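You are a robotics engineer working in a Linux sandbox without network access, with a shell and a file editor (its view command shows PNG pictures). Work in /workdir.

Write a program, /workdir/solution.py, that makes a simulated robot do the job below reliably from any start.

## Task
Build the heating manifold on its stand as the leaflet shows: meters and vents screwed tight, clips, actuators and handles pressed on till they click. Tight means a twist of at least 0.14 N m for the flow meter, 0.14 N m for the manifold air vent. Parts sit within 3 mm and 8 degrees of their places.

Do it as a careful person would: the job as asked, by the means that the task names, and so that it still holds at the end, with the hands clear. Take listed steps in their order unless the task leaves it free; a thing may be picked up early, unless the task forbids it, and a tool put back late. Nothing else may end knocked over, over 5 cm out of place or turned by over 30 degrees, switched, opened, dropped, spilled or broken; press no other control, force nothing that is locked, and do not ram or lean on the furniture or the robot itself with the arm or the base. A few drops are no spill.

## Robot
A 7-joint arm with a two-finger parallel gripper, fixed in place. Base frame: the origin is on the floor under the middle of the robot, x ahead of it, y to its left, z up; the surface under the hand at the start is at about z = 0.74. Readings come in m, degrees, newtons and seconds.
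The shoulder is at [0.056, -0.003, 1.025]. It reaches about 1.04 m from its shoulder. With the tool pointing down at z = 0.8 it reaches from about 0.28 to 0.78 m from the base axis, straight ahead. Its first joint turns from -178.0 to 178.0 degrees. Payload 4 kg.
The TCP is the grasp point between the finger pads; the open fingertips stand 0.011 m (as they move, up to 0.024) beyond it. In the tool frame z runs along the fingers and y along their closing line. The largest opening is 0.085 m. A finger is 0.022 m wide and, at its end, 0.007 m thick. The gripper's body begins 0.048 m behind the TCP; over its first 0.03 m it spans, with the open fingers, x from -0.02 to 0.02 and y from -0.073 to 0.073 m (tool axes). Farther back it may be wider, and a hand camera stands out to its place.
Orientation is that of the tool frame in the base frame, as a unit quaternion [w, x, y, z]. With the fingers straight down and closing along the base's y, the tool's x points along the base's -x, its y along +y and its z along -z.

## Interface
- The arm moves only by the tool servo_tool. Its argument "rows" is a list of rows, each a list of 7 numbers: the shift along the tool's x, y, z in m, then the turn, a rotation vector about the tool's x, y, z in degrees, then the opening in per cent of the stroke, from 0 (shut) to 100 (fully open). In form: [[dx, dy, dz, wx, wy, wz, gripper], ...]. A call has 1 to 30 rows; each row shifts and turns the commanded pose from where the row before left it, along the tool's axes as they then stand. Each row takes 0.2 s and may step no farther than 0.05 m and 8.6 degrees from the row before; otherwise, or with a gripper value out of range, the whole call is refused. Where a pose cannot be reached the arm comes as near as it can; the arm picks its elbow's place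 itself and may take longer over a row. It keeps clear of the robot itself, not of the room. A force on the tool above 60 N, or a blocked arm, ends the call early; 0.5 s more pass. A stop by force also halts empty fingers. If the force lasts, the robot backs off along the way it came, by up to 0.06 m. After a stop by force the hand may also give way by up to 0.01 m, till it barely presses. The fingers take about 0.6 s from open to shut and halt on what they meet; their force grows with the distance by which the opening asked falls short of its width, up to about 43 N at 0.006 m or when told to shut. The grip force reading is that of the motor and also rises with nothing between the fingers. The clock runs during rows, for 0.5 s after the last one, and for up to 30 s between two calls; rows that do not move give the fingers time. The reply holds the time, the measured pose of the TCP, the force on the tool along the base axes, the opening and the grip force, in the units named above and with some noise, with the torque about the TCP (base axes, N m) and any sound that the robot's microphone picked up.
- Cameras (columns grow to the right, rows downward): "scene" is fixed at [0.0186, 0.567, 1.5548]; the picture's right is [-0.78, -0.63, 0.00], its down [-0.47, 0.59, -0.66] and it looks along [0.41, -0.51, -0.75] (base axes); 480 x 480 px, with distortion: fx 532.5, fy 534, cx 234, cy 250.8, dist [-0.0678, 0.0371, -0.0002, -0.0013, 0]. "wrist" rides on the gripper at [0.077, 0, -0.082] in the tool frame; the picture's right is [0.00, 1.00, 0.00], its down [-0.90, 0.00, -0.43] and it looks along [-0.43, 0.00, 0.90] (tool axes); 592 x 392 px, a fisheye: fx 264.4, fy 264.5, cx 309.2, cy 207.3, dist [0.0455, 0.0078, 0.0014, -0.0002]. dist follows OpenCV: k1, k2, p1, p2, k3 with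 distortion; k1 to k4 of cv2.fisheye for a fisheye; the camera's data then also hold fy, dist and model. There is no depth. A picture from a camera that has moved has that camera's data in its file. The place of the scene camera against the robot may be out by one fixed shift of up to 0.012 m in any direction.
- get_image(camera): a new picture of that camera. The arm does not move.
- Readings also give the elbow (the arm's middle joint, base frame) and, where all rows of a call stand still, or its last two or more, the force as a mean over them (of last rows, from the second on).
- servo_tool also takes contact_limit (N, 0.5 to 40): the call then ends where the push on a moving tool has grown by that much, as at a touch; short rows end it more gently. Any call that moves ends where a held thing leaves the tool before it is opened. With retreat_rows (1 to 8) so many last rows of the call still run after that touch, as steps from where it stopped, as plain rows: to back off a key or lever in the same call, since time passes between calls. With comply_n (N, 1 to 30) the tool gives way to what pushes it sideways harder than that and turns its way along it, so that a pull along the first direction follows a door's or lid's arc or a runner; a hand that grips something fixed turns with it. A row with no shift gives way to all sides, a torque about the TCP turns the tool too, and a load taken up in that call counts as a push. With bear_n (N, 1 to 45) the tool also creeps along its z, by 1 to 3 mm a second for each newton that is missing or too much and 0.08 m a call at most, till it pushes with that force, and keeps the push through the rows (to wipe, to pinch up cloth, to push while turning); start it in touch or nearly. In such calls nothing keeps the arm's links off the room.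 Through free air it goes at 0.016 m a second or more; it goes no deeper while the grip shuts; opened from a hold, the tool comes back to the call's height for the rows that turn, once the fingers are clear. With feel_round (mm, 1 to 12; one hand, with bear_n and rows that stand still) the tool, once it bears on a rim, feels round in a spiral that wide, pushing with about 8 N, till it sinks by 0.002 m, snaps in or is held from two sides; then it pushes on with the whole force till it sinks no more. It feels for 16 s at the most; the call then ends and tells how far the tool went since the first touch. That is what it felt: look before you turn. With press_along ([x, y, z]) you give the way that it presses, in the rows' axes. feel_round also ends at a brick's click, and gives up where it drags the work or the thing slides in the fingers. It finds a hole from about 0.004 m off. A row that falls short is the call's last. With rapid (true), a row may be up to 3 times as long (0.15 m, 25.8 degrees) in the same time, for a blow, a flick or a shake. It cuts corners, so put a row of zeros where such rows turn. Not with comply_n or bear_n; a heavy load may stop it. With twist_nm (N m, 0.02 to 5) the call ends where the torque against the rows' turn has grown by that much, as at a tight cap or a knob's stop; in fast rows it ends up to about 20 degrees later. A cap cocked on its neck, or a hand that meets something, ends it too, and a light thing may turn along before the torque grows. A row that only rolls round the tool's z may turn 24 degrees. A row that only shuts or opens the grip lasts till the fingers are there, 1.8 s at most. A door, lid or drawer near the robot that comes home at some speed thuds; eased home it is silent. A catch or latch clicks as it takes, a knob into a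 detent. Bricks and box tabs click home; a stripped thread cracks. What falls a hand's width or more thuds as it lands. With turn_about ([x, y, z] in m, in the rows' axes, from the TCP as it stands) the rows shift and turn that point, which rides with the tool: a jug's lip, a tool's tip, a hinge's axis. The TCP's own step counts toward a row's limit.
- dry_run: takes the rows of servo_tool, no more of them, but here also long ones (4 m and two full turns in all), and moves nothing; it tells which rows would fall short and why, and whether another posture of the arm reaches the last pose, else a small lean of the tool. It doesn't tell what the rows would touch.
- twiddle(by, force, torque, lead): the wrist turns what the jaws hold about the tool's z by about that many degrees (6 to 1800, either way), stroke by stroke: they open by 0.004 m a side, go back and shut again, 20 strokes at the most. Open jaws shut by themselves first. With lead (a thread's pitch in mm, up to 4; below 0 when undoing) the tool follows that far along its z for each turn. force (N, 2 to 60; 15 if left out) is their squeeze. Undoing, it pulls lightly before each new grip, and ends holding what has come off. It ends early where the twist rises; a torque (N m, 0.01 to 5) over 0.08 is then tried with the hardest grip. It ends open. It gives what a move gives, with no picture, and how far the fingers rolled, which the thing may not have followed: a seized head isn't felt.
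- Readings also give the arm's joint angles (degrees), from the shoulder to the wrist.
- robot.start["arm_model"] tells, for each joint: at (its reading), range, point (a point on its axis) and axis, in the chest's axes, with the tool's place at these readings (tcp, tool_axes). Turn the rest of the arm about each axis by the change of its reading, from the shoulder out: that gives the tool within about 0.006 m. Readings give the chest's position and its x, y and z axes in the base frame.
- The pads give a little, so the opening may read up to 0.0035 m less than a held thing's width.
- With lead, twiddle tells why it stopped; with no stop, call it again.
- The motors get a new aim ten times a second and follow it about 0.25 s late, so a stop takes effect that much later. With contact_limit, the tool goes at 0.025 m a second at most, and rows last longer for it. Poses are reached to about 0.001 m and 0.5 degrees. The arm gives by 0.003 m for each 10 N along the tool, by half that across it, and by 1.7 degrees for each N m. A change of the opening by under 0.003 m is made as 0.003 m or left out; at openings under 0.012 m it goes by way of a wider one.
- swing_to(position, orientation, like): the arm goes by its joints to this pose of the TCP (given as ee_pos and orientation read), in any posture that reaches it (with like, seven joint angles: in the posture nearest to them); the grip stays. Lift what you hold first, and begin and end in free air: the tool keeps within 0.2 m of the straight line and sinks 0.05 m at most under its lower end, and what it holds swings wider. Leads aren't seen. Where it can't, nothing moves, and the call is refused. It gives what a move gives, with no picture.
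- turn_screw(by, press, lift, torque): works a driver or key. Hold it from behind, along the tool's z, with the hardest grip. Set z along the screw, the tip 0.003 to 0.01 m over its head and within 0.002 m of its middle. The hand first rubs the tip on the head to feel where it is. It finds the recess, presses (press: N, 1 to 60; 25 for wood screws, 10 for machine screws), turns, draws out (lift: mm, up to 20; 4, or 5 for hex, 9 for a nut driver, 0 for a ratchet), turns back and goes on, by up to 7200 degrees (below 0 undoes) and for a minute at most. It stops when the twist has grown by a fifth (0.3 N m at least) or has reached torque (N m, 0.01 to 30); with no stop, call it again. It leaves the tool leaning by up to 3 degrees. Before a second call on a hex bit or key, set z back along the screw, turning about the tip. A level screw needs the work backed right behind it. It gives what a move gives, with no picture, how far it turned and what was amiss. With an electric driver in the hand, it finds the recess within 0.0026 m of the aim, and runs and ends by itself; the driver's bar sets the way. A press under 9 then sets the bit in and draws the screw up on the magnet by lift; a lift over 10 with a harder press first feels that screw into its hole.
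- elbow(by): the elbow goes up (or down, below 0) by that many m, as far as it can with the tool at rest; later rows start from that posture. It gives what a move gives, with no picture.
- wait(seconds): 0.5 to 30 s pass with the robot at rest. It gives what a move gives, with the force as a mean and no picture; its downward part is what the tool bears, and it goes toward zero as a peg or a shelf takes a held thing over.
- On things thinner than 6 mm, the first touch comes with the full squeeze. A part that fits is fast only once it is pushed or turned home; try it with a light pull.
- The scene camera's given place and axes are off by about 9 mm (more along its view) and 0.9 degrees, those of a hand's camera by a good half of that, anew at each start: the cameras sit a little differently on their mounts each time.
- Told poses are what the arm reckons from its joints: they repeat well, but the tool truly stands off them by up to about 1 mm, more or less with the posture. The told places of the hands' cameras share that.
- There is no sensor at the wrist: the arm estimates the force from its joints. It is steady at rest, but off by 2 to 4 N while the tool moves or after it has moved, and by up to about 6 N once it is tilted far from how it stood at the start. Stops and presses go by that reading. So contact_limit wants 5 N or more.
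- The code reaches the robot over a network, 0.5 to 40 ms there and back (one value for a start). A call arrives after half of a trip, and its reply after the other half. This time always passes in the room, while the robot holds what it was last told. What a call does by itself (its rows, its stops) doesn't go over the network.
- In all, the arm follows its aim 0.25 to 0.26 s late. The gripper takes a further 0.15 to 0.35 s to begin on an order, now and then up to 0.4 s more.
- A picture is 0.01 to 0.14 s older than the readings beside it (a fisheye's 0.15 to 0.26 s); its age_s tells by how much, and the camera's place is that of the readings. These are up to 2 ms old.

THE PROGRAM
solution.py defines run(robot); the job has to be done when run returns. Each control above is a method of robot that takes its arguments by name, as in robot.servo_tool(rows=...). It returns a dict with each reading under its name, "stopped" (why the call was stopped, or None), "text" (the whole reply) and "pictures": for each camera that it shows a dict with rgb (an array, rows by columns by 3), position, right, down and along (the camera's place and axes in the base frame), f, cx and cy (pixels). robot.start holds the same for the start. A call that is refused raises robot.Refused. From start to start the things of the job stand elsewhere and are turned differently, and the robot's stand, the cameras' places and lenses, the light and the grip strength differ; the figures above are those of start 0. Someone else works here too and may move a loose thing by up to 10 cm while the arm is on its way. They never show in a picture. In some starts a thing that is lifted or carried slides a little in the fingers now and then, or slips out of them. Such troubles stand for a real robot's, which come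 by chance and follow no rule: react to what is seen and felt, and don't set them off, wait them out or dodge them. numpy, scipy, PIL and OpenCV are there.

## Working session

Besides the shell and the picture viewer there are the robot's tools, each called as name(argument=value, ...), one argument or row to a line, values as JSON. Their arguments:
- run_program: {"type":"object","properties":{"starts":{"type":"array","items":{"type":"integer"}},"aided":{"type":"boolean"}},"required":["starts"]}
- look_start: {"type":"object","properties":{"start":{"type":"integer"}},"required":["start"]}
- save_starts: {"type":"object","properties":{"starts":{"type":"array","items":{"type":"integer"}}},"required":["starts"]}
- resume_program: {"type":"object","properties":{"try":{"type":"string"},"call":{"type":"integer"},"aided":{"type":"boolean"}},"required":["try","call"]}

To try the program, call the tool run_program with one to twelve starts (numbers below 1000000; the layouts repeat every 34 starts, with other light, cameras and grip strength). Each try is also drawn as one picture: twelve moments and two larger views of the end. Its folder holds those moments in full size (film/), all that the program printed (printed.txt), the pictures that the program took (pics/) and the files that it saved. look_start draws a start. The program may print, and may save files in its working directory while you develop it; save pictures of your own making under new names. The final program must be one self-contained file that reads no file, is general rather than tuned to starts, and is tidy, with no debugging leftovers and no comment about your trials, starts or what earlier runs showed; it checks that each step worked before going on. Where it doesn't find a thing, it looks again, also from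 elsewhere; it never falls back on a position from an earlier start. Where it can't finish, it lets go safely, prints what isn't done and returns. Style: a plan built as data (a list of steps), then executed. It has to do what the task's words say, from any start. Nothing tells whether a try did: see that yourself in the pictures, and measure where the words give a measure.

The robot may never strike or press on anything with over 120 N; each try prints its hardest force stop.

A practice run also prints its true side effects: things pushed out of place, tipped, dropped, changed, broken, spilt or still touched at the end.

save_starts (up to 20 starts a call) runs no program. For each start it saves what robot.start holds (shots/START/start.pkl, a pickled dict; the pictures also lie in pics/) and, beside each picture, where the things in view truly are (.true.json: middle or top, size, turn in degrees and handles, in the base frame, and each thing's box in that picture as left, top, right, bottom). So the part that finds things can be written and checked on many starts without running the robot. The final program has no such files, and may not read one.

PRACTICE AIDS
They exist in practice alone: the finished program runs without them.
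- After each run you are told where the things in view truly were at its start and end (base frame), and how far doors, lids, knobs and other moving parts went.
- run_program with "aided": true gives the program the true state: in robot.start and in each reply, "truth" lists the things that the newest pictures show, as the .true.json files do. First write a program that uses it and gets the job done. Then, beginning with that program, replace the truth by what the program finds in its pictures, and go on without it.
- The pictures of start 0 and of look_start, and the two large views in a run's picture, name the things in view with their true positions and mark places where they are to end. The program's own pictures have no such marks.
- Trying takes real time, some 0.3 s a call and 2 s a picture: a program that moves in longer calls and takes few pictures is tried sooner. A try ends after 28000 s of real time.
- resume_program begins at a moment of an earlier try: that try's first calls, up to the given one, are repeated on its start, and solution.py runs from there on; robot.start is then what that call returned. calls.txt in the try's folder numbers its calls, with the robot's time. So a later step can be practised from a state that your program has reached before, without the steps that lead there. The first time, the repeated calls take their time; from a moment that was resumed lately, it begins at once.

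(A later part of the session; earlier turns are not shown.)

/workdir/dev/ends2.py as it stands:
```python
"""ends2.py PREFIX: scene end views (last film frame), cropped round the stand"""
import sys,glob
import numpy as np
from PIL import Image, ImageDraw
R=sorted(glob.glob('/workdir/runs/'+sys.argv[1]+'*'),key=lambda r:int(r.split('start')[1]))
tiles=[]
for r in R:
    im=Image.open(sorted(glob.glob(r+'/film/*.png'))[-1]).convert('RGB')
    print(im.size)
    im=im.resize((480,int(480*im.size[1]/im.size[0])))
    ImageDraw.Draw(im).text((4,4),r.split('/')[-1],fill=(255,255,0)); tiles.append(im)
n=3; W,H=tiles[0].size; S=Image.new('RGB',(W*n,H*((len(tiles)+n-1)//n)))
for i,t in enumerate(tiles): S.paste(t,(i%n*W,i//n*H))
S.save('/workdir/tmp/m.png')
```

```bash
cd /workdir && cat src/d_arm.py
```

```text
# ---------------------------------------------------------------- the arm's postures

SHOULDER, UPPER_ARM, FOREARM, WRIST_TO_TCP = np.array([0.06, 0, 1.0248]), 0.4208, 0.3144, 0.3095
JOINT_LOW, JOINT_HIGH = np.array([[-175, -126, -175, 6, -175, -117, -175], [175, 126, 175, 145, 175, 117, 175]])
FLANGE = np.diag([-1.0, -1, 1])
MAST = np.array([-0.11, 0.14])
DOWN = turn(X, 180)


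def spun(axis, radians):
    K, a = np.cross(np.eye(3), axis), np.asarray(radians)[..., None, None]
    return np.eye(3) + np.sin(a) * K + (1 - np.cos(a)) * (K @ K)


def tool_and_forearm(joints):
    """Tool poses, and points along the forearm, for an array of joint angles."""
    q = np.radians(joints).T
    upper = spun(Z, q[0]) @ spun(Y, q[1])
    fore = upper @ spun(Z, -q[2]) @ spun(Y, q[3])
    hand = fore @ spun(Z, -q[4]) @ spun(Y, q[5]) @ spun(Z, -q[6]) @ FLANGE
    forearm = (SHOULDER + UPPER_ARM * upper[:, :, 2])[:, None] + np.linspace(0, FOREARM, 8)[:, None] * fore[:, None, :, 2]
    T = np.tile(np.eye(4), (len(joints), 1, 1))
    T[:, :3, :3], T[:, :3, 3] = hand, forearm[:, -1] + WRIST_TO_TCP * hand[:, :, 2]
    return T, forearm


def clear_of_mast(forearm):
    return np.linalg.norm(forearm[..., :2] - MAST, axis=-1).min(-1) > 0.172


def postures(tools):
    """Joint angles that reach each tool pose, one set per place of the elbow, and how awkward each is (inf: no)."""
    swivel, shoulder, wrist = np.array(list(itertools.product(range(-45, 46, 15), (1, -1), (1, -1)))).T
    to = (tools[:, :3, 3] - WRIST_TO_TCP * tools[:, :3, 2] - SHOULDER)[:, None]
    d, u = np.linalg.norm(to, axis=-1), unit(to)
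    up = unit(Z - u * u[..., 2:])
    lift = np.arccos(((UPPER_ARM ** 2 + d * d - FOREARM ** 2) / (2 * UPPER_ARM * d)).clip(-1, 1))[..., None]
    s = np.radians(swivel)[:, None]
    e = u * np.cos(lift) + np.sin(lift) * (up * np.cos(s) + np.cross(u, up) * np.sin(s))
    q1, q2 = np.arctan2(shoulder * e[..., 1], shoulder * e[..., 0]), shoulder * np.arccos(e[..., 2].clip(-1, 1))
    upper = spun(Z, q1) @ spun(Y, q2)
    f = np.einsum("nkji,nkj->nki", upper, to - e * UPPER_ARM)
    q3 = -np.arctan2(f[..., 1], f[..., 0])
    q4 = np.arccos(((d * d - UPPER_ARM ** 2 - FOREARM ** 2) / (2 * UPPER_ARM * FOREARM)).clip(-1, 1)) + 0 * q3
    M = (upper @ spun(Z, -q3) @ spun(Y, q4)).swapaxes(-1, -2) @ (tools[:, None, :3, :3] @ FLANGE)
    q5, q6 = -np.arctan2(wrist * M[..., 1, 2], wrist * M[..., 0, 2]), wrist * np.arccos(M[..., 2, 2].clip(-1, 1))
    q = np.degrees(np.stack([q1, q2, q3, q4, q5, q6, -np.arctan2(wrist * M[..., 2, 1], -wrist * M[..., 2, 0])], -1))
    room = np.minimum(q - JOINT_LOW, JOINT_HIGH - q).min(-1)
    cost = np.abs(swivel) / 45 + np.abs(q[..., 2]) / 120 + (np.abs(q[..., 4]) / 130) ** 2 + 2 * ramp(-room, -22, -4) ** 2
    forearm = SHOULDER + np.linspace(e * UPPER_ARM, to, 5, axis=-2)
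    return q, np.where((room > 4) & (e[..., 0] > -0.15) & clear_of_mast(forearm), cost, np.inf)


def plumb_postures(tools, rise):
    """The best posture at each tool pose that also serves for a straight move up by rise, and its awkwardness."""
    (q, low), (above, high) = postures(tools), postures(shift(z=rise) @ tools)
    cost = np.where(np.abs(above - q).max(-1) < 60, np.maximum(low, high), np.inf)
    best = np.arange(len(tools)), cost.argmin(1)
    return q[best], cost[best]


def nearest_posture(tool, joints):
    q, cost = (a[0] for a in postures(tool[None]))
    cost = cost + np.abs(q - joints).sum(1) / 40
    return q[cost.argmin()] if np.isfinite(cost.min()) else None


# ---------------------------------------------------------------- the hand and what is in its way

STROKE = 0.085
HOVER = 0.05                            # how far over a thing the fingers open and shut


def fingertip(width):
    """How far the fingertips stand beyond the TCP."""
    return float(np.interp(width, [0, 0.021, 0.042, 0.06, 0.085], [0.024, 0.0235, 0.0215, 0.018, 0.011]))


@functools.lru_cache(None)
def finger_shapes(width_mm):
    """The fingers and the links behind them."""
    h, tip, wide = width_mm / 2, fingertip(width_mm * MM) / MM, 61 + 12 * width_mm / 85
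    finger = [(h, tip), (h + 7, tip), (h + 13.5, tip - 12), (h + 13.5, tip - 42), (h, tip - 42)]
    link = [(h + 2, tip - 39), (h + 16, tip - 39), (h + 32, tip - 48), (wide, -62), (wide, -85), (4, -85), (4, -55)]
    link = cv2.convexHull(np.float32(link))[:, 0]
    return [Shape([Solid("vague", np.array(side) * (k, 1), -half, half, "x") for k in (1, -1)])
            for side, half in ((finger, 11), (link, 19.5))]


@functools.lru_cache(None)
def hand_in_view(width_mm):
    """All that the hand may hide from its camera."""
    h, tip = width_mm / 2, fingertip(width_mm * MM) / MM
    pads = [box("vague", 13, (k * (h - 1), k * (h + 13)), (tip - 45, tip + 1)) for k in (1, -1)]
    return [*finger_shapes(width_mm), Shape(pads + [box("vague", 21, 44, (-90, -44))])]


HAND_BODY = Shape([box("vague", 21, 42, (-100, -48)), rod("vague", 80, -140, -85, sides=12),
                   rod("vague", 96, -350, -140, sides=12), box("vague", (-55, -30), 19, (-122, -82)),
                   box("vague", (30, 100), 16, (-116, -80)), box("vague", (35, 82), 48, (-167, -138))])


@functools.lru_cache(None)
def hand_points(narrow_mm, wide_mm):
    """Points on the fingers and on the rest of the hand, as it opens from one width to the other."""
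    (fingers, links), (open_fingers, open_links) = finger_shapes(narrow_mm), finger_shapes(wide_mm)
    return (np.vstack([fingers.skin(4), open_fingers.skin(4)]),
            np.vstack([links.skin(12), open_links.skin(6), HAND_BODY.skin(14)]))


def lowest_of_hand(tools, width):
    """For each tool pose, the height of the hand's lowest point."""
    corners = np.vstack([shape.corners for shape in (*finger_shapes(round(width / MM)), HAND_BODY)])
    return (tools[:, 2, :3] @ corners.T).min(1) + tools[:, 2, 3]


class Terrain:
    """The height of the highest thing over each spot of the bench, and the tool poses at which something went wrong."""
    CELL, CORNER, SIZE = 0.002, np.array([-0.2, -1.1]), (750, 1100)

    def __init__(self, bodies, mishaps=(), height=lambda bottom, top: top):
        self.heights, self.swollen = np.full(self.SIZE, BENCH, np.float32), {}
        self.bodies, self.mishaps = bodies, mishaps
        for shape, T in bodies:
            for solid in shape.solids:
                cells = self.cells(apply(T, solid.corners))
                (i0, j0), (i1, j1) = np.min(cells, 1), np.max(cells, 1) + 1
                xy = np.stack(np.mgrid[i0:i1, j0:j1], -1) * self.CELL + self.CORNER
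                n = solid.normals @ T[:3, :3].T
                z = (solid.offsets + n @ T[:3, 3] + 0.5 * MM - xy @ n[:, :2].T) / np.where(abs(n[:, 2]) < 1e-6, 1e-6, n[:, 2])
                upper = n[:, 2] > -1e-6
                bottom, top, patch = z[..., ~upper].max(-1), z[..., upper].min(-1), self.heights[i0:i1, j0:j1]
                np.maximum(patch, np.where(top >= bottom, height(bottom, top), 0), out=patch)

    def cells(self, points):
        return tuple(((points[..., k] - self.CORNER[k]) / self.CELL + 0.5).astype(int).clip(0, self.SIZE[k] - 1) for k in (0, 1))

    def under(self, points, margin_mm=0):
        """The greatest height within a margin of each point."""
        if margin_mm not in self.swollen:
            n = int(margin_mm * MM / self.CELL) * 2 + 1
            tenths = np.int16(self.heights / (0.1 * MM) + 0.5)
            self.swollen[margin_mm] = cv2.dilate(tenths, cv2.getStructuringElement(cv2.MORPH_ELLIPSE, (n, n)))
        return self.swollen[margin_mm][self.cells(points)] * np.float32(0.1 * MM)

    def over(self, points, margin_mm):
        return points[..., 2] - self.under(points, margin_mm)

    def gap(self, tools, points, margin_mm):
        """For each tool pose, how far points that ride with it stay above all things within a margin."""
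        placed = points.astype(np.float32) @ np.float32(tools[:, :3, :3]).swapaxes(1, 2) + np.float32(tools[:, None, :3, 3])
        return self.over(placed, margin_mm).min(1)

    def room_for_hand(self, tools, narrow=0, wide=0):
        """The numbers of the tool poses in which the hand touches nothing as it opens from one width to the other."""
        (fingers, body), k = hand_points(round(narrow / MM), round(wide / MM)), np.arange(len(tools))
        for points, least in ((fingers[::25], 1.2), (body[::25], 3), (fingers, 1.2), (body, 3)):
            k = k[self.gap(tools[k], points, 2) > least * MM]
        return k

    def arm_clear(self, joints):
        forearm = tool_and_forearm(joints)[1]
        return ((forearm[..., 2] - self.under(forearm, 60)).min(1) > 0.06) & clear_of_mast(forearm)

    def strain(self, tools, narrow, wide, rise=0.06):
        """How tight and awkward it is to lower the hand to each pose (inf: it can't be done), and its joint angles."""
        fingers, body = hand_points(round(narrow / MM), round(wide / MM))
        cost, joints = np.full(len(tools), np.inf), np.zeros((len(tools), 7))
        k = self.room_for_hand(tools, narrow, wide)
        between = np.array(list(itertools.product((-0.011, 0, 0.011), np.linspace(-wide / 2, wide / 2, 15), [fingertip(0)])))
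        k = k[self.gap(shift(z=HOVER) @ tools[k], between, 4) > 3 * MM]
        if len(k):
            joints[k], cost[k] = plumb_postures(tools[k], rise)
            k = k[np.isfinite(cost[k])]
        if len(k):
            cost[k] += np.where(self.arm_clear(joints[k]), 0, np.inf)
            high, round_about = tools[k].copy(), self.under(tools[k, :3, 3], 60)
            high[:, 2, 3] = np.maximum(high[:, 2, 3], np.maximum(BENCH + 0.18, round_about + 0.07))
            cost[k] += np.where(round_about > BENCH + 0.08, 4, 2) * np.isinf(postures(high)[1].min(1))
            for points, margin, least, weight in ((body[::3], 4, 4, 2), (body[::3], 8, 7, 1.5), (body[::3], 14, 14, 0.5),
                                                  (fingers, 4, 1, 1.5), (fingers, 8, 1, 0.5)):
                cost[k] += weight * (self.gap(tools[k], points, margin) < least * MM)
        for tool in self.mishaps:
            cost += (np.abs(tools - tool)[:, :2] * (1, 1, 1, 12) < 0.35).all((1, 2))
        return cost, joints


class Hollows(Terrain):
    """A terrain in which the room beneath what overhangs counts as free."""
    LOW, MIRROR = BENCH + 0.015, 2 * BENCH + 0.5

    def __init__(self, terrain):
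        self.top = terrain
        self.ground = Terrain(terrain.bodies, height=lambda bottom, top: top * (bottom < self.LOW))
        self.roof = Terrain(terrain.bodies, height=lambda bottom, top: (self.MIRROR - bottom) * (bottom >= self.LOW))

    def over(self, points, margin_mm):
        top, ground, roof = (layer.under(points, margin_mm) for layer in (self.top, self.ground, self.roof))
        z = points[..., 2]
        return np.maximum(z - top, np.minimum(z - ground, self.MIRROR - roof - z))


# ---------------------------------------------------------------- moving

NO_LOAD = np.zeros((0, 3))


class Setback(Exception):
    """Something did not go as planned; the step is tried anew from what the cameras then show."""


TROUBLES = Setback, ValueError, IndexError, cv2.error       # also a sum that does not work out is a setback


class Arm:
    def __init__(self, robot):
        self.robot, self.heard, self.popped, self.load = robot, "", False, NO_LOAD
        self.read(robot.start)
        self.aim, self.bound_for, self.opening = self.tool, self.tool, self.width

    def read(self, reply):
        w, x, y, z = reply["orientation"]
        self.tool = pose(reply["ee_pos"], Rotation.from_quat([x, y, z, w]).as_matrix())
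        self.joints, self.force = np.array(reply["joint angles"]), np.array(reply["contact_force"])
        self.width, self.squeeze = reply["gripper_width"], reply["gripper_force"]
        sounds = "".join(line for line in reply["text"].split("\n") if line.startswith("heard"))
        self.heard, self.popped = self.heard + sounds, self.popped or "pop" in sounds
        return reply

    def order(self, control, **arguments):
        try:
            return self.read(control(**arguments))
        except self.robot.Refused as refusal:
            raise Setback(str(refusal)) from None

    def rows(self, steps, **options):
        grip = float(np.clip(self.opening / STROKE * 100, 0, 100))
        return self.order(self.robot.servo_tool, rows=[[*map(float, step), grip] for step in steps], **options)

    def hold(self, count=2, **options):
        return self.rows([np.zeros(6)] * count, **options)

    def jaws(self, opening):
        self.opening = opening
        self.hold(2)

    def move(self, goal, step=0.03, **options):
        """Straight to a pose. Returns why it was stopped, or None."""
        way = goal[:3, 3] - self.aim[:3, 3]
        spin = Rotation.from_matrix(self.aim[:3, :3].T @ goal[:3, :3]).as_rotvec()
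        n = int(np.clip(max(np.linalg.norm(way) / step, np.degrees(np.linalg.norm(spin)) / 6) + 1, 1, 29))
        axes = self.aim[:3, :3] @ Rotation.from_rotvec(np.outer(np.arange(n), spin / n)).as_matrix()
        steps = [np.r_[way / n @ R, np.degrees(spin / n)] for R in axes]
        stopped = self.rows(steps + [np.zeros(6)], **options)["stopped"]
        astray = np.linalg.norm(self.tool[:3, 3] - goal[:3, 3]) > 3 * MM
        self.aim = self.tool if stopped or astray else goal
        if "left the tool" in (stopped or ""):
            raise Setback(stopped)
        return stopped

    def rise(self, height, step=0.015):
        goal = shift(z=height) @ self.tool
        self.move(shift(z=height) @ self.aim, step)
        if goal[2, 3] - self.tool[2, 3] > 4 * MM:
            self.move(goal, step)

    def settle(self, goal):
        """To a nearby pose in free air, as exactly as the joints' steps allow."""
        self.move(goal, 0.01)
        for _ in range(5):
            miss = goal[:3, 3] - self.tool[:3, 3]
            if np.linalg.norm(miss[:2]) < 0.35 * MM and abs(miss[2]) < MM:
                return
            if np.linalg.norm(miss) > 4 * MM:
                raise Setback("the hand does not get to its place")
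            self.move(pose(0.7 * miss) @ self.aim)

    def lower(self, depth, force=7):
        """Straight down till it touches, by depth at the most. Returns whether it touched."""
        return bool(self.move(shift(z=-depth) @ self.aim, 0.003, contact_limit=force))

    def swing(self, goal, joints, splits=2):
        """By the joints to a pose; a long way, or one that is refused, is taken in halves."""
        if np.abs(joints - self.joints).max() < 170:
            x, y, z, w = Rotation.from_matrix(goal[:3, :3]).as_quat()
            with contextlib.suppress(self.robot.Refused):
                reply = self.read(self.robot.swing_to(position=goal[:3, 3].tolist(), orientation=[w, x, y, z], like=joints.tolist()))
                self.aim = self.tool if reply["stopped"] else goal
                if reply["stopped"]:
                    raise Setback(reply["stopped"])
                return
        if not splits:
            raise Setback("the arm can't swing there")
        middle = (self.joints + joints) / 2
        self.swing(tool_and_forearm(middle[None])[0][0], middle, splits - 1)
        self.swing(goal, joints, splits - 1)

    def swing_clear(self, terrain, start, end, snug):
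        """Whether the joints may go straight from start to end; snug (0 to 2) allows less room near both ends."""
        joints = np.linspace(start, end, int(np.abs(end - start).max() / (1 if snug else 2.5)) + 3)
        tools = tool_and_forearm(joints)[0]
        p = tools[:, :3, 3]
        chord = unit(p[-1] - p[0])
        if p[:, 2].min() < min(p[0, 2], p[-1, 2]) - 0.04 or np.linalg.norm(np.cross(p - p[0], chord), axis=1).max() > 0.17:
            return False
        fingers, body = hand_points(round(self.width / MM), round(self.width / MM))
        points = np.vstack([fingers[::12], body[::5], self.load])
        away = np.minimum(np.linalg.norm(p - p[0], axis=1), np.linalg.norm(p - p[-1], axis=1))
        level = np.minimum(snug, (away < 0.07) * 1 + (away < 0.04))
        return terrain.arm_clear(joints)[level < 2].all() and all((terrain.gap(tools[level == i], points, margin) > least * MM).all()
                                                                  for i, (margin, least) in enumerate(((24, 18), (8, 10), (2, 3))))

    def way(self, terrain, start, end, snug, splits=2):
        """The postures by which the joints may go from start to end, or none; split where the tool would dip or swing wide."""
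        if self.swing_clear(terrain, start, end, snug):
            return [end]
        middle = (start + end) / 2
        first, tool, last = tool_and_forearm(np.array([start, middle, end]))[0]
        bulge = (tool - (first + last) / 2)[:3, 3]
        if snug == 2 and splits and bulge[2] > -0.005 and np.linalg.norm(bulge) > 0.15:
            stop = middle
        else:
            stop = nearest_posture(shift(z=0.01 - bulge[2]) @ tool, middle) if splits and bulge[2] < -0.005 else None
        if stop is None or np.abs(stop - middle).max() > 40:
            return []
        there = self.way(terrain, start, stop, snug, splits - 1)
        onward = there and self.way(terrain, stop, end, snug, splits - 1)
        return onward and there + onward

    def ladder(self, terrain, tool, joints):
        """Costs, poses and postures at which a swing may begin or end: over a pose, or aslant where the reach ends."""
        rungs, inward = [(0, tool, joints)], unit((SHOULDER - tool[:3, 3]) * (1, 1, 0))
        for way in (Z, Z + inward, Z - inward):
            last = joints
            for height in np.arange(1, 8 if way is Z else 5) * 0.04:
                q = nearest_posture(pose(way * height) @ tool, last)
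                if q is None or np.abs(q - last).max() > 50 or way is not Z and not self.swing_clear(terrain, last, q, 1):
                    break
                rungs.append((height * np.linalg.norm(way), pose(way * height) @ tool, last := q))
            if len(rungs) > 5:
                break
        return rungs

    def beyond(self, rungs):
        """Postures higher than a ladder goes, with the tool turned outward so that the wrist need not bend so far."""
        _, top, joints = max(rungs, key=lambda rung: rung[1][2, 3])
        for lift, tilt in ((0.06, 12), (0.12, 24)) if top[2, 3] < BENCH + 0.25 else ():
            tool = pose(top[:3, 3] + Z * lift) @ turn(np.cross(top[:3, 3] - SHOULDER, Z), tilt) @ pose(axes=top[:3, :3])
            if (q := nearest_posture(tool, joints)) is not None:
                yield q

    def route(self, terrain, goal, joints):
        """The lowest free way to a pose: where to rise to, the postures to swing through, and where that ends."""
        starts, ends = self.ladder(terrain, self.tool, self.joints), self.ladder(terrain, goal, joints)
        here, there = (heading(T[:3, 3] - WRIST_TO_TCP * T[:3, 2] - SHOULDER) for T in (self.tool, goal))
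        stops = [np.array([here + s * (there - here), *posture, self.joints[6] + s * (joints[6] - self.joints[6])])
                 for posture in ((25, 0, 95, 0, 60), (35, 0, 65, 0, 80), (12, 0, 85, 0, 83)) for s in (0.5, 1, 0)]
        stops += [*self.beyond(starts), *self.beyond(ends)]
        for snug in range(3):
            for (_, up, start), (_, down, end) in sorted(itertools.product(starts, ends), key=lambda pair: (
                    pair[0][0] + pair[1][0] + 2 * max(pair[0][1][2, 3], pair[1][1][2, 3]))):
                if way := self.way(terrain, start, end, snug):
                    return up, way, down
            out = [(cost, up, way) for q in stops for cost, up, start in starts if (way := self.way(terrain, start, q, snug))]
            back = [(cost, down, [q] + way) for q in stops for cost, down, end in ends if (way := self.way(terrain, q, end, snug))]
            for (_, up, first), (_, down, last) in sorted(itertools.product(out, back), key=lambda pair: (
                    pair[0][0] + pair[1][0] + np.abs(pair[0][2][-1] - pair[1][2][0]).sum() / 200)):
                if self.swing_clear(terrain, first[-1], last[0], snug):
                    return up, first + last[first[-1] is last[0]:], down
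        keep('noway', terrain.heights.astype(np.float16), self.tool, self.joints, self.width, self.load, goal, joints)  # DBG
        raise Setback("no free way for the arm")

    def travel(self, terrain, goal, joints):
        """Up as far as needed, across by the joints, and down."""
        self.bound_for, joints = goal, nearest_posture(goal, joints)
        if joints is None:
            raise Setback("a place is out of reach")
        for _ in range(5):
            up, way, down = self.route(terrain, goal, joints)
            if up is self.tool:
                break
            self.move(pose((up - self.tool)[:3, 3]) @ self.aim, 0.025)
        else:
            raise Setback("the hand does not get high enough")
        for q in way[:-1]:
            self.swing(tool_and_forearm(q[None])[0][0], q)
        self.swing(down, way[-1])
        if down is not goal and (stopped := self.move(goal, 0.02)):
            raise Setback(stopped)
```

```bash
cd /workdir && cat src/i_job.py
```

```text
# ---------------------------------------------------------------- the job

@dataclass(eq=False)
class Step:
    """One part to mount: on what and where, from how high it is lowered and how high it may then stand (mm), how it is fixed."""
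    kind: Kind
    on: Kind
    place: np.ndarray
    lead_in: float
    proud: float
    fix: object = None


PLAN = [
    [Step(BARS[c], STAND, at(0, BAR_Y[c], BAR_Z[c]), 45, 4) for c in BARS],
    [Step(CLIP, bar, at(x, 0, -11) @ turn(Z, 90), 38, 5, Hand.press) for bar in BARS.values() for x in (-SADDLE_X, SADDLE_X)],
    [Step(HANDLES[c], BARS[c], at(STEM_X, 0, 23), 18, 6, Hand.press) for c in BARS],
    [Step(METER, BARS["red"], at(x, 0, 16), 22, 8, Hand.screw) for x in PORTS_X],
    [Step(RING, BARS["red"], at(x, 0, 40), 48, 4) for x in PORTS_X],
    [Step(VENT, bar, at(VENT_X, 0, 16), 22, 8, Hand.screw) for bar in BARS.values()],
    [Step(ACTUATOR, BARS["blue"], at(x, 0, 19), 18, 5, Hand.press) for x in PORTS_X],
]
STEPS = [step for stage in PLAN for step in stage]
TRIES = 6
ON_TUBE = 33 * MM                       # a ring that stops lower than this over its seat is round the meter's tube


class Job:
    def __init__(self, robot):
        self.arm = Arm(robot)
        self.scene = Scene(self.arm)
        self.hand = Hand(self.arm, self.scene)
        self.done = {}

    def base(self, step):
        return next((thing for thing in self.scene.all(step.on) if not thing.loose), None)

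    def seat(self, step):
        base = self.base(step)
        return (base.T if base else self.seat(next(other for other in STEPS if other.kind is step.on))) @ step.place

    def seated(self, step, thing):
        """Whether a part stands on the seat of a step."""
        kind, seat = step.kind, self.seat(step)
        offs = [apply(T, kind.shape.corners) - apply(seat, kind.shape.corners)
                for T in spins_of(kind, respun(kind, levelled(kind, thing.T), seat))]
        return any(np.abs(off[:, :2]).max() < 3 * MM and -3 * MM < off[:, 2].min() and off[:, 2].max() < step.proud * MM for off in offs)

    def free_seats(self):
        return [Thing(step.kind, self.seat(step)) for step in STEPS if step not in self.done and self.base(step)]

    def loose(self, *kinds):
        return [thing for thing in self.scene.things if thing.loose and thing.kind in kinds]

    def terrain_when_built(self, *without):
        return Terrain(self.scene.bodies(*without) + [(step.kind.shape, self.seat(step)) for step in STEPS], self.scene.mishaps)

    def put_aside(self, thing):
        """Take a part to a free spot. Returns whether that could be done."""
        scene = self.scene
        for looked in (False, True):
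            thing.T, terrain = levelled(thing.kind, thing.T), scene.terrain(thing)
            move = thing in scene.things and move_aside(thing, scene.stand.T, self.terrain_when_built(thing), terrain=terrain)
            if not move or np.abs(move.T - thing.T)[:3, 3].max() < 0.03:
                return False
            if not looked:
                scene.examine(thing.centre, thing)
        log('ASIDE', thing.kind.name, np.round(thing.centre / MM), np.round(move.T[:3, 3] / MM))  # DBG
        self.hand.shift_thing(thing, move)
        return True

    def shut_in(self, thing):
        """Whether a part lies where the manifold would make it hard to pick up."""
        if thing not in self.scene.things or np.linalg.norm(thing.centre - self.scene.stand.centre) > 0.25:
            return False
        thing.T = levelled(thing.kind, thing.T)
        now, later = (min([grasp.cost for grasp in grasps(thing, terrain, thing.T, most=2)], default=np.inf)
                      for terrain in (self.scene.terrain(thing), self.terrain_when_built(thing, *self.loose(*BARS.values()))))
        log('  room', thing.kind.name, np.round((inverse(self.scene.stand.T) @ thing.T)[:3, 3] / MM), round(now, 1), round(later, 1))  # DBG
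        return later > min(now + 2.5, 8)

    def clear_room(self):
        """Move the parts that the manifold would shut in."""
        for _ in range(4):
            moved = [self.attempt(self.move_away, thing) for thing in self.loose(*SMALL_PARTS) if self.shut_in(thing)]
            if all(result is False for result in moved):
                return

    def move_away(self, thing):
        return self.put_aside(thing) or self.push_aside(thing)

    def next_move(self, step, thing):
        """The next move of a part toward its seat, and whether it ends there."""
        thing.T, seat, terrain = levelled(thing.kind, thing.T), self.seat(step), self.scene.terrain(thing)
        move = move_to_seat(thing, seat, terrain)
        return move or move_toward_seat(thing, seat, self.scene.stand.T, terrain), move is not None

    def push_aside(self, thing):
        """Push a part to where it lies more handily. Returns whether that could be done."""
        scene, thing.tries = self.scene, 0
        for looked in (False, True):
            movable = thing in self.loose(*SMALL_PARTS) and thing.on_bench
            shove = movable and Shover(thing, scene.terrain(thing), scene.terrain()).toward_room(scene.stand.T)
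            if not shove:
                return False
            if not looked:
                scene.examine(thing.centre, thing)
        log('PUSH', thing.kind.name, np.round(thing.centre / MM), shove.opening, np.round(shove.way / MM), int(lean_of(shove.first)), np.round((shove.at_part - shove.first)[:3, 3] / MM))  # DBG
        self.hand.shove(thing, shove)
        scene.examine(thing.centre, thing)
        return True

    def make_room(self, thing):
        """Move a thing that can't be taken as it lies, or one next to it. Returns whether that could be done."""
        near = [other for other in self.loose(*SMALL_PARTS) if np.linalg.norm(other.centre - thing.centre) < 0.1]
        near.sort(key=lambda other: np.linalg.norm(other.centre - thing.centre))
        return any(map(self.put_aside, near)) or any(map(self.push_aside, near))

    def in_the_way(self, step):
        """The other loose parts that lie on the seat of a step; of the bars, also one that lies beneath it."""
        skin = apply(self.seat(step), step.kind.shape.skin(6))
        return [thing for thing in self.loose(*SMALL_PARTS, *BARS.values()) if thing.kind is not step.kind and (
            Terrain([thing.body]).under(skin, 2) > (skin[:, 2] - MM if thing.kind in SMALL_PARTS else BENCH + MM)).any()]

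    def clear_seat(self, step):
        for thing in self.in_the_way(step):
            if not self.put_aside(thing) and thing in self.scene.things and thing.kind in SMALL_PARTS:
                raise Setback(f"the place of the {step.kind.name} is not free")

    def choose(self, step):
        """The part for a step that is nearest to its seat and can be picked up, if any can."""
        scene, seat = self.scene, self.seat(step)
        if not self.loose(step.kind):
            scene.search_for(step.kind, np.r_[seat[:2, 3], BENCH], self.free_seats())
        parts = sorted(self.loose(step.kind), key=lambda thing: np.linalg.norm(thing.centre - seat[:3, 3]))
        if not parts:
            scene.enough[step.kind] = 0.65 * scene.enough.get(step.kind, SURE)
            raise Setback(f"no {step.kind.name} is found")
        return next((thing for thing in parts if len(parts) == 1 or self.seated(step, thing) or self.next_move(step, thing)[0]), parts[0])

    def get_ready(self, step):
        """Move a part till one more move takes it to its seat, with a close look before each. Returns it and that move.

        One that stands on the seat needs no move, unless it has been tried in vain as it stands."""
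        scene, thing = self.scene, None
        for _ in range(10):
            thing = thing if thing in scene.things else self.choose(step)
            scene.examine(thing.centre, thing, thing.kind.shape.radius)
            if thing not in scene.things or thing.tries >= 2 and self.push_aside(thing):
                continue
            move, last = (None, True) if not thing.tries and self.seated(step, thing) else self.next_move(step, thing)
            thing.tries += bool(move or last)
            log('MOVE', thing.kind.name, last, *(['cost %.1f' % move.cost, 'lean', int(lean_of(thing.T @ move.grasp.G)), int(lean_of(move.T @ move.grasp.G)), 'w', round(move.grasp.width / MM), np.round(thing.centre / MM), int(angle(thing.T[:3, 2], Z)), np.round(move.T[:3, 3] / MM)] if move else ['NONE']))  # DBG
            if last:
                return thing, move
            if move:
                self.hand.shift_thing(thing, move)
            elif not self.make_room(thing):
                break
        raise Setback(f"no {step.kind.name} can be brought to its place")

    def fit_on(self, step, move):
        """Lower the part in the hand onto its seat, aiming anew if it does not go on."""
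        hand, spin, height = self.hand, inverse(self.seat(step)) @ move.T, step.lead_in * MM
        for again in range(3):
            view = hand.carry(self.seat(step) @ spin, move.joints, height)
            seat, self.arm.heard = self.scene.refitted(self.base(step), view, hand.load) @ step.place @ spin, ""
            over = hand.lower_to(seat, height, 0.008)
            if step.kind is RING and step.proud * MM < over < ON_TUBE:
                if hand.slide_down(seat):
                    return
                break
            if over > step.proud * MM and again and step.on is not STAND:
                over -= hand.feel_in()
                log('  felt', round(over / MM, 1))  # DBG
            if -6 * MM < over < step.proud * MM:
                return hand.let_go(shift(z=max(over, 0)) @ seat)
            hand.draw_up(height - over + 0.01, 20 if step.on is STAND else 12, 3 * MM)
        raise Setback(f"the {step.kind.name} does not go on")

    def mount(self, step):
        """Set a part on and fix it. Till it is fixed it counts as loose, so that a later try may take it off again."""
        self.clear_seat(step)
        thing, move = self.get_ready(step)
        self.arm.heard = ""
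        try:
            if move:
                self.hand.pick(thing, move.grasp)
                self.fit_on(step, move)
                thing.tries = 0
        except Stuck:
            if np.linalg.norm(thing.centre - apply(self.seat(step), step.kind.shape.centre)) > step.proud * MM:
                raise
            self.arm.heard = "snap"         # it has taken hold on its seat already
        if step.fix:
            step.fix(self.hand, thing)
        thing.T, thing.loose = shift(z=(self.seat(step) - thing.T)[2, 3]) @ thing.T, False
        self.done[step] = thing
        self.scene.view()  # DBG
        log('DONE', step.kind.name, STEPS.index(step), 'resume', self.arm.robot.n - 1)  # DBG
        keep('scene', [(x.kind.name, x.kind.shape.radius, x.T, x.loose) for x in self.scene.things], self.scene.mount, {STEPS.index(s): self.scene.things.index(self.done[s]) for s in self.done}, self.arm.robot.n - 1)  # DBG

    def check_bars(self):
        """Measure how the bars sit, and make room for the next steps. A bar that does not sit right is to be mounted anew."""
        scene = self.scene
        studies = [scene.study(view) for view in scene.measure_manifold()]
        for step in [step for step in PLAN[0] if step in self.done]:
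            now = scene.rejudged(self.done[step], studies)
            log('  bar', round(now.sure, 2), np.round((inverse(self.seat(step)) @ now.T)[:3, 3] / MM, 1), round(angle(now.T[:3, 0], self.seat(step)[:3, 0]), 1), round(angle(now.T[:3, 2], Z), 1), self.seated(step, now))  # DBG
            if now.sure < GONE or not self.seated(step, now):
                self.done.pop(step).loose = True
        if not self.adrift():
            if scene.missing():
                scene.search_bench()
            self.clear_room()

    def adrift(self):
        """The parts that were fitted to a bar which has since left its saddles."""
        return [step for step in self.done if not self.base(step)]

    def check_clips(self):
        """Something has popped: press the clips once more. One that is gone is to be mounted anew."""
        for step in [step for step in self.done if step.kind is CLIP]:
            self.arm.heard = ""
            if not self.hand.bear_down(self.done[step]):
                self.scene.forget(self.done.pop(step))
        self.arm.popped = False

    def attempt(self, action, *arguments):
        """What an action returns, or None after a setback."""
        try:
            return action(*arguments)
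        except TROUBLES as setback:
            print("Setback:", setback)
            log('SETBACK', setback, '' if isinstance(setback, Setback) else 'BUG ' + __import__('traceback').format_exc())  # DBG
        for _ in range(3):
            with contextlib.suppress(*TROUBLES):
                return self.hand.recover(self.free_seats())

    def due(self):
        """The steps that are left of the first unfinished stage."""
        return next(filter(None, ([step for step in stage if step not in self.done] for stage in PLAN)), [])

    def build(self):
        self.scene.survey()
        self.clear_room()
        tries = dict.fromkeys(STEPS, 0)
        while not self.adrift() and (steps := [step for step in self.due() if tries[step] < 2 * TRIES]):
            step = min(steps, key=lambda step: (tries[step] // TRIES, len(self.in_the_way(step))))
            tries[step] += 1
            self.attempt(self.mount, step)
            if popped := self.arm.popped:
                self.attempt(self.check_clips)
            if popped or step in PLAN[0] and any(other is not step for other in self.done):
                self.attempt(self.check_bars)


def run(robot):
    robot = Proxy(robot)  # DBG
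    job = Job(robot)
    try:
        job.build()
        job.hand.stand_clear()
    except TROUBLES as setback:
        print("Given up:", setback)
        log('GIVEN UP', __import__('traceback').format_exc())  # DBG
    left = [step.kind.name for step in STEPS if step not in job.done or step in job.adrift()]
    print("Not done: " + ", ".join(left) if left else "The manifold is built.")
```

```bash
cd /workdir && ./py dev/ends2.py 046 && cp tmp/m.png tmp/m2.png && ./py dev/ends.py 046; for d in runs/046_start*; do echo $d $(tail -1 $d/printed.txt | cut -c1-60); done
```

```text
(640, 400)
(640, 400)
(640, 400)
(640, 400)
(640, 400)
(640, 400)
(640, 400)
(640, 400)
(640, 400)
runs/046_start149 The manifold is built.
runs/046_start150 The manifold is built.
runs/046_start152 The manifold is built.
runs/046_start153 The manifold is built.
runs/046_start154 The manifold is built.
runs/046_start155 The manifold is built.
runs/046_start156 The manifold is built.
runs/046_start157 Not done: return bar, saddle clip, saddle clip, saddle clip,
runs/046_start158 The manifold is built.
```

View /workdir/tmp/m.png

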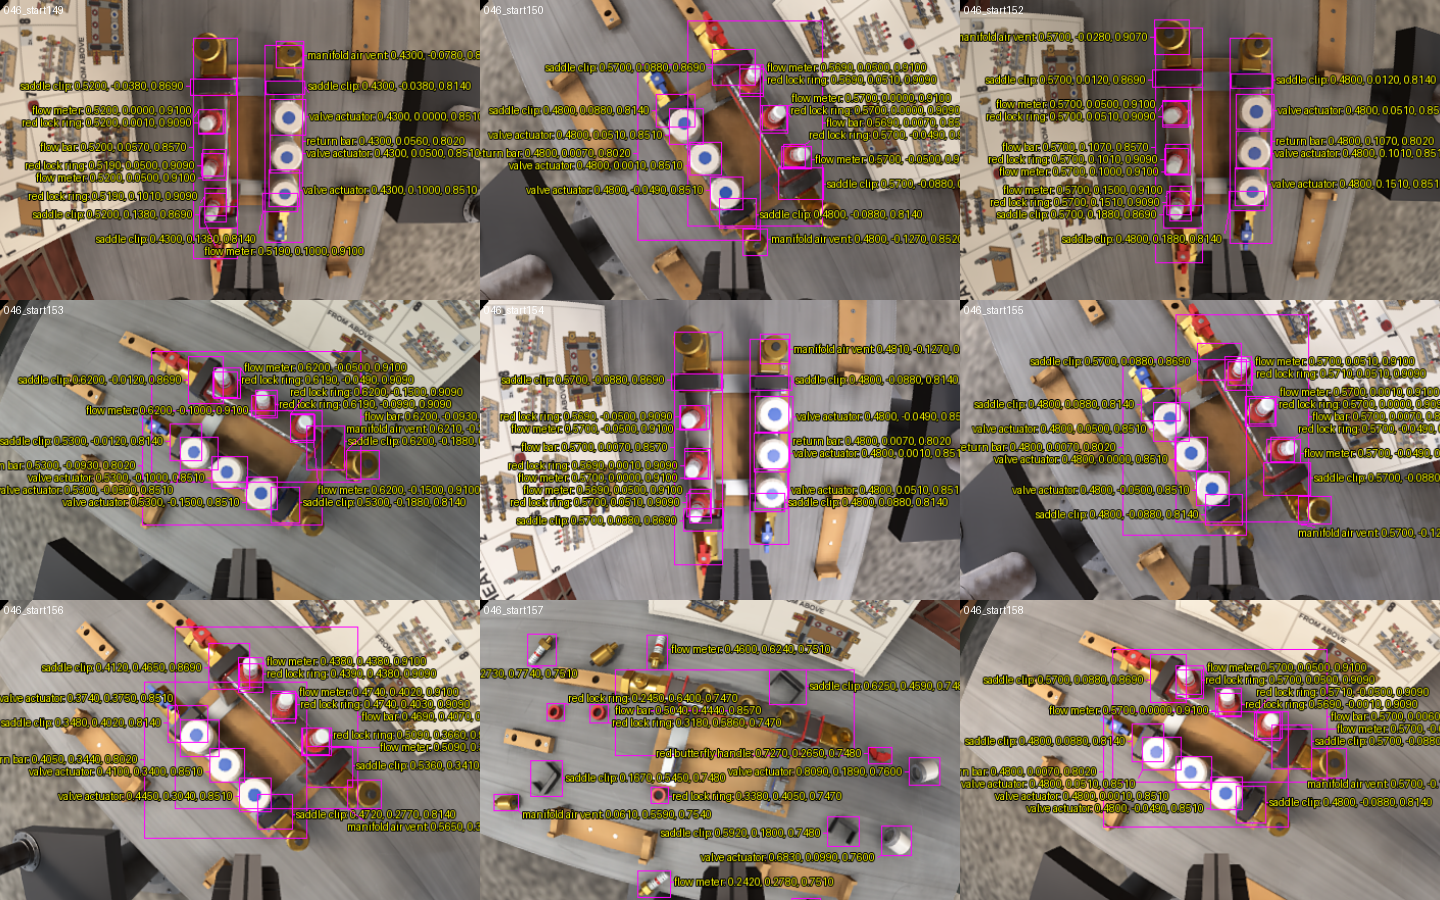

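View /workdir/tmp/m2.png

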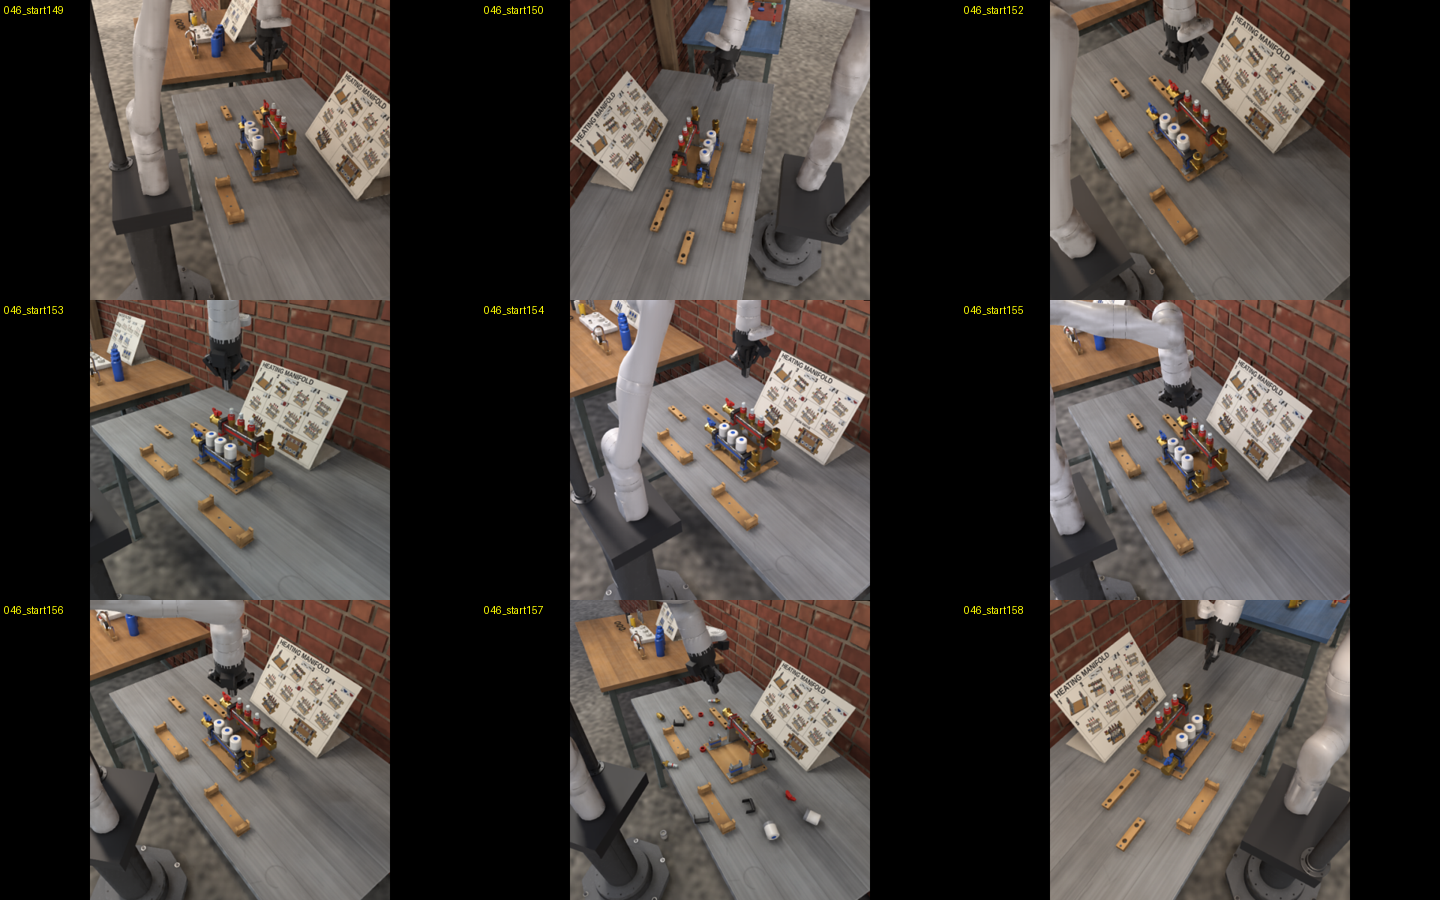

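```bash
cd /workdir && cmp solution.py solution_v9.py; df -h . | tail -1; free -m
```

```text
/dev/vda        252G   22G   60G  27% /
               total        used        free      shared  buff/cache   available
Mem:            3987         434        3401          13         428        3553
Swap:              0           0           0
```

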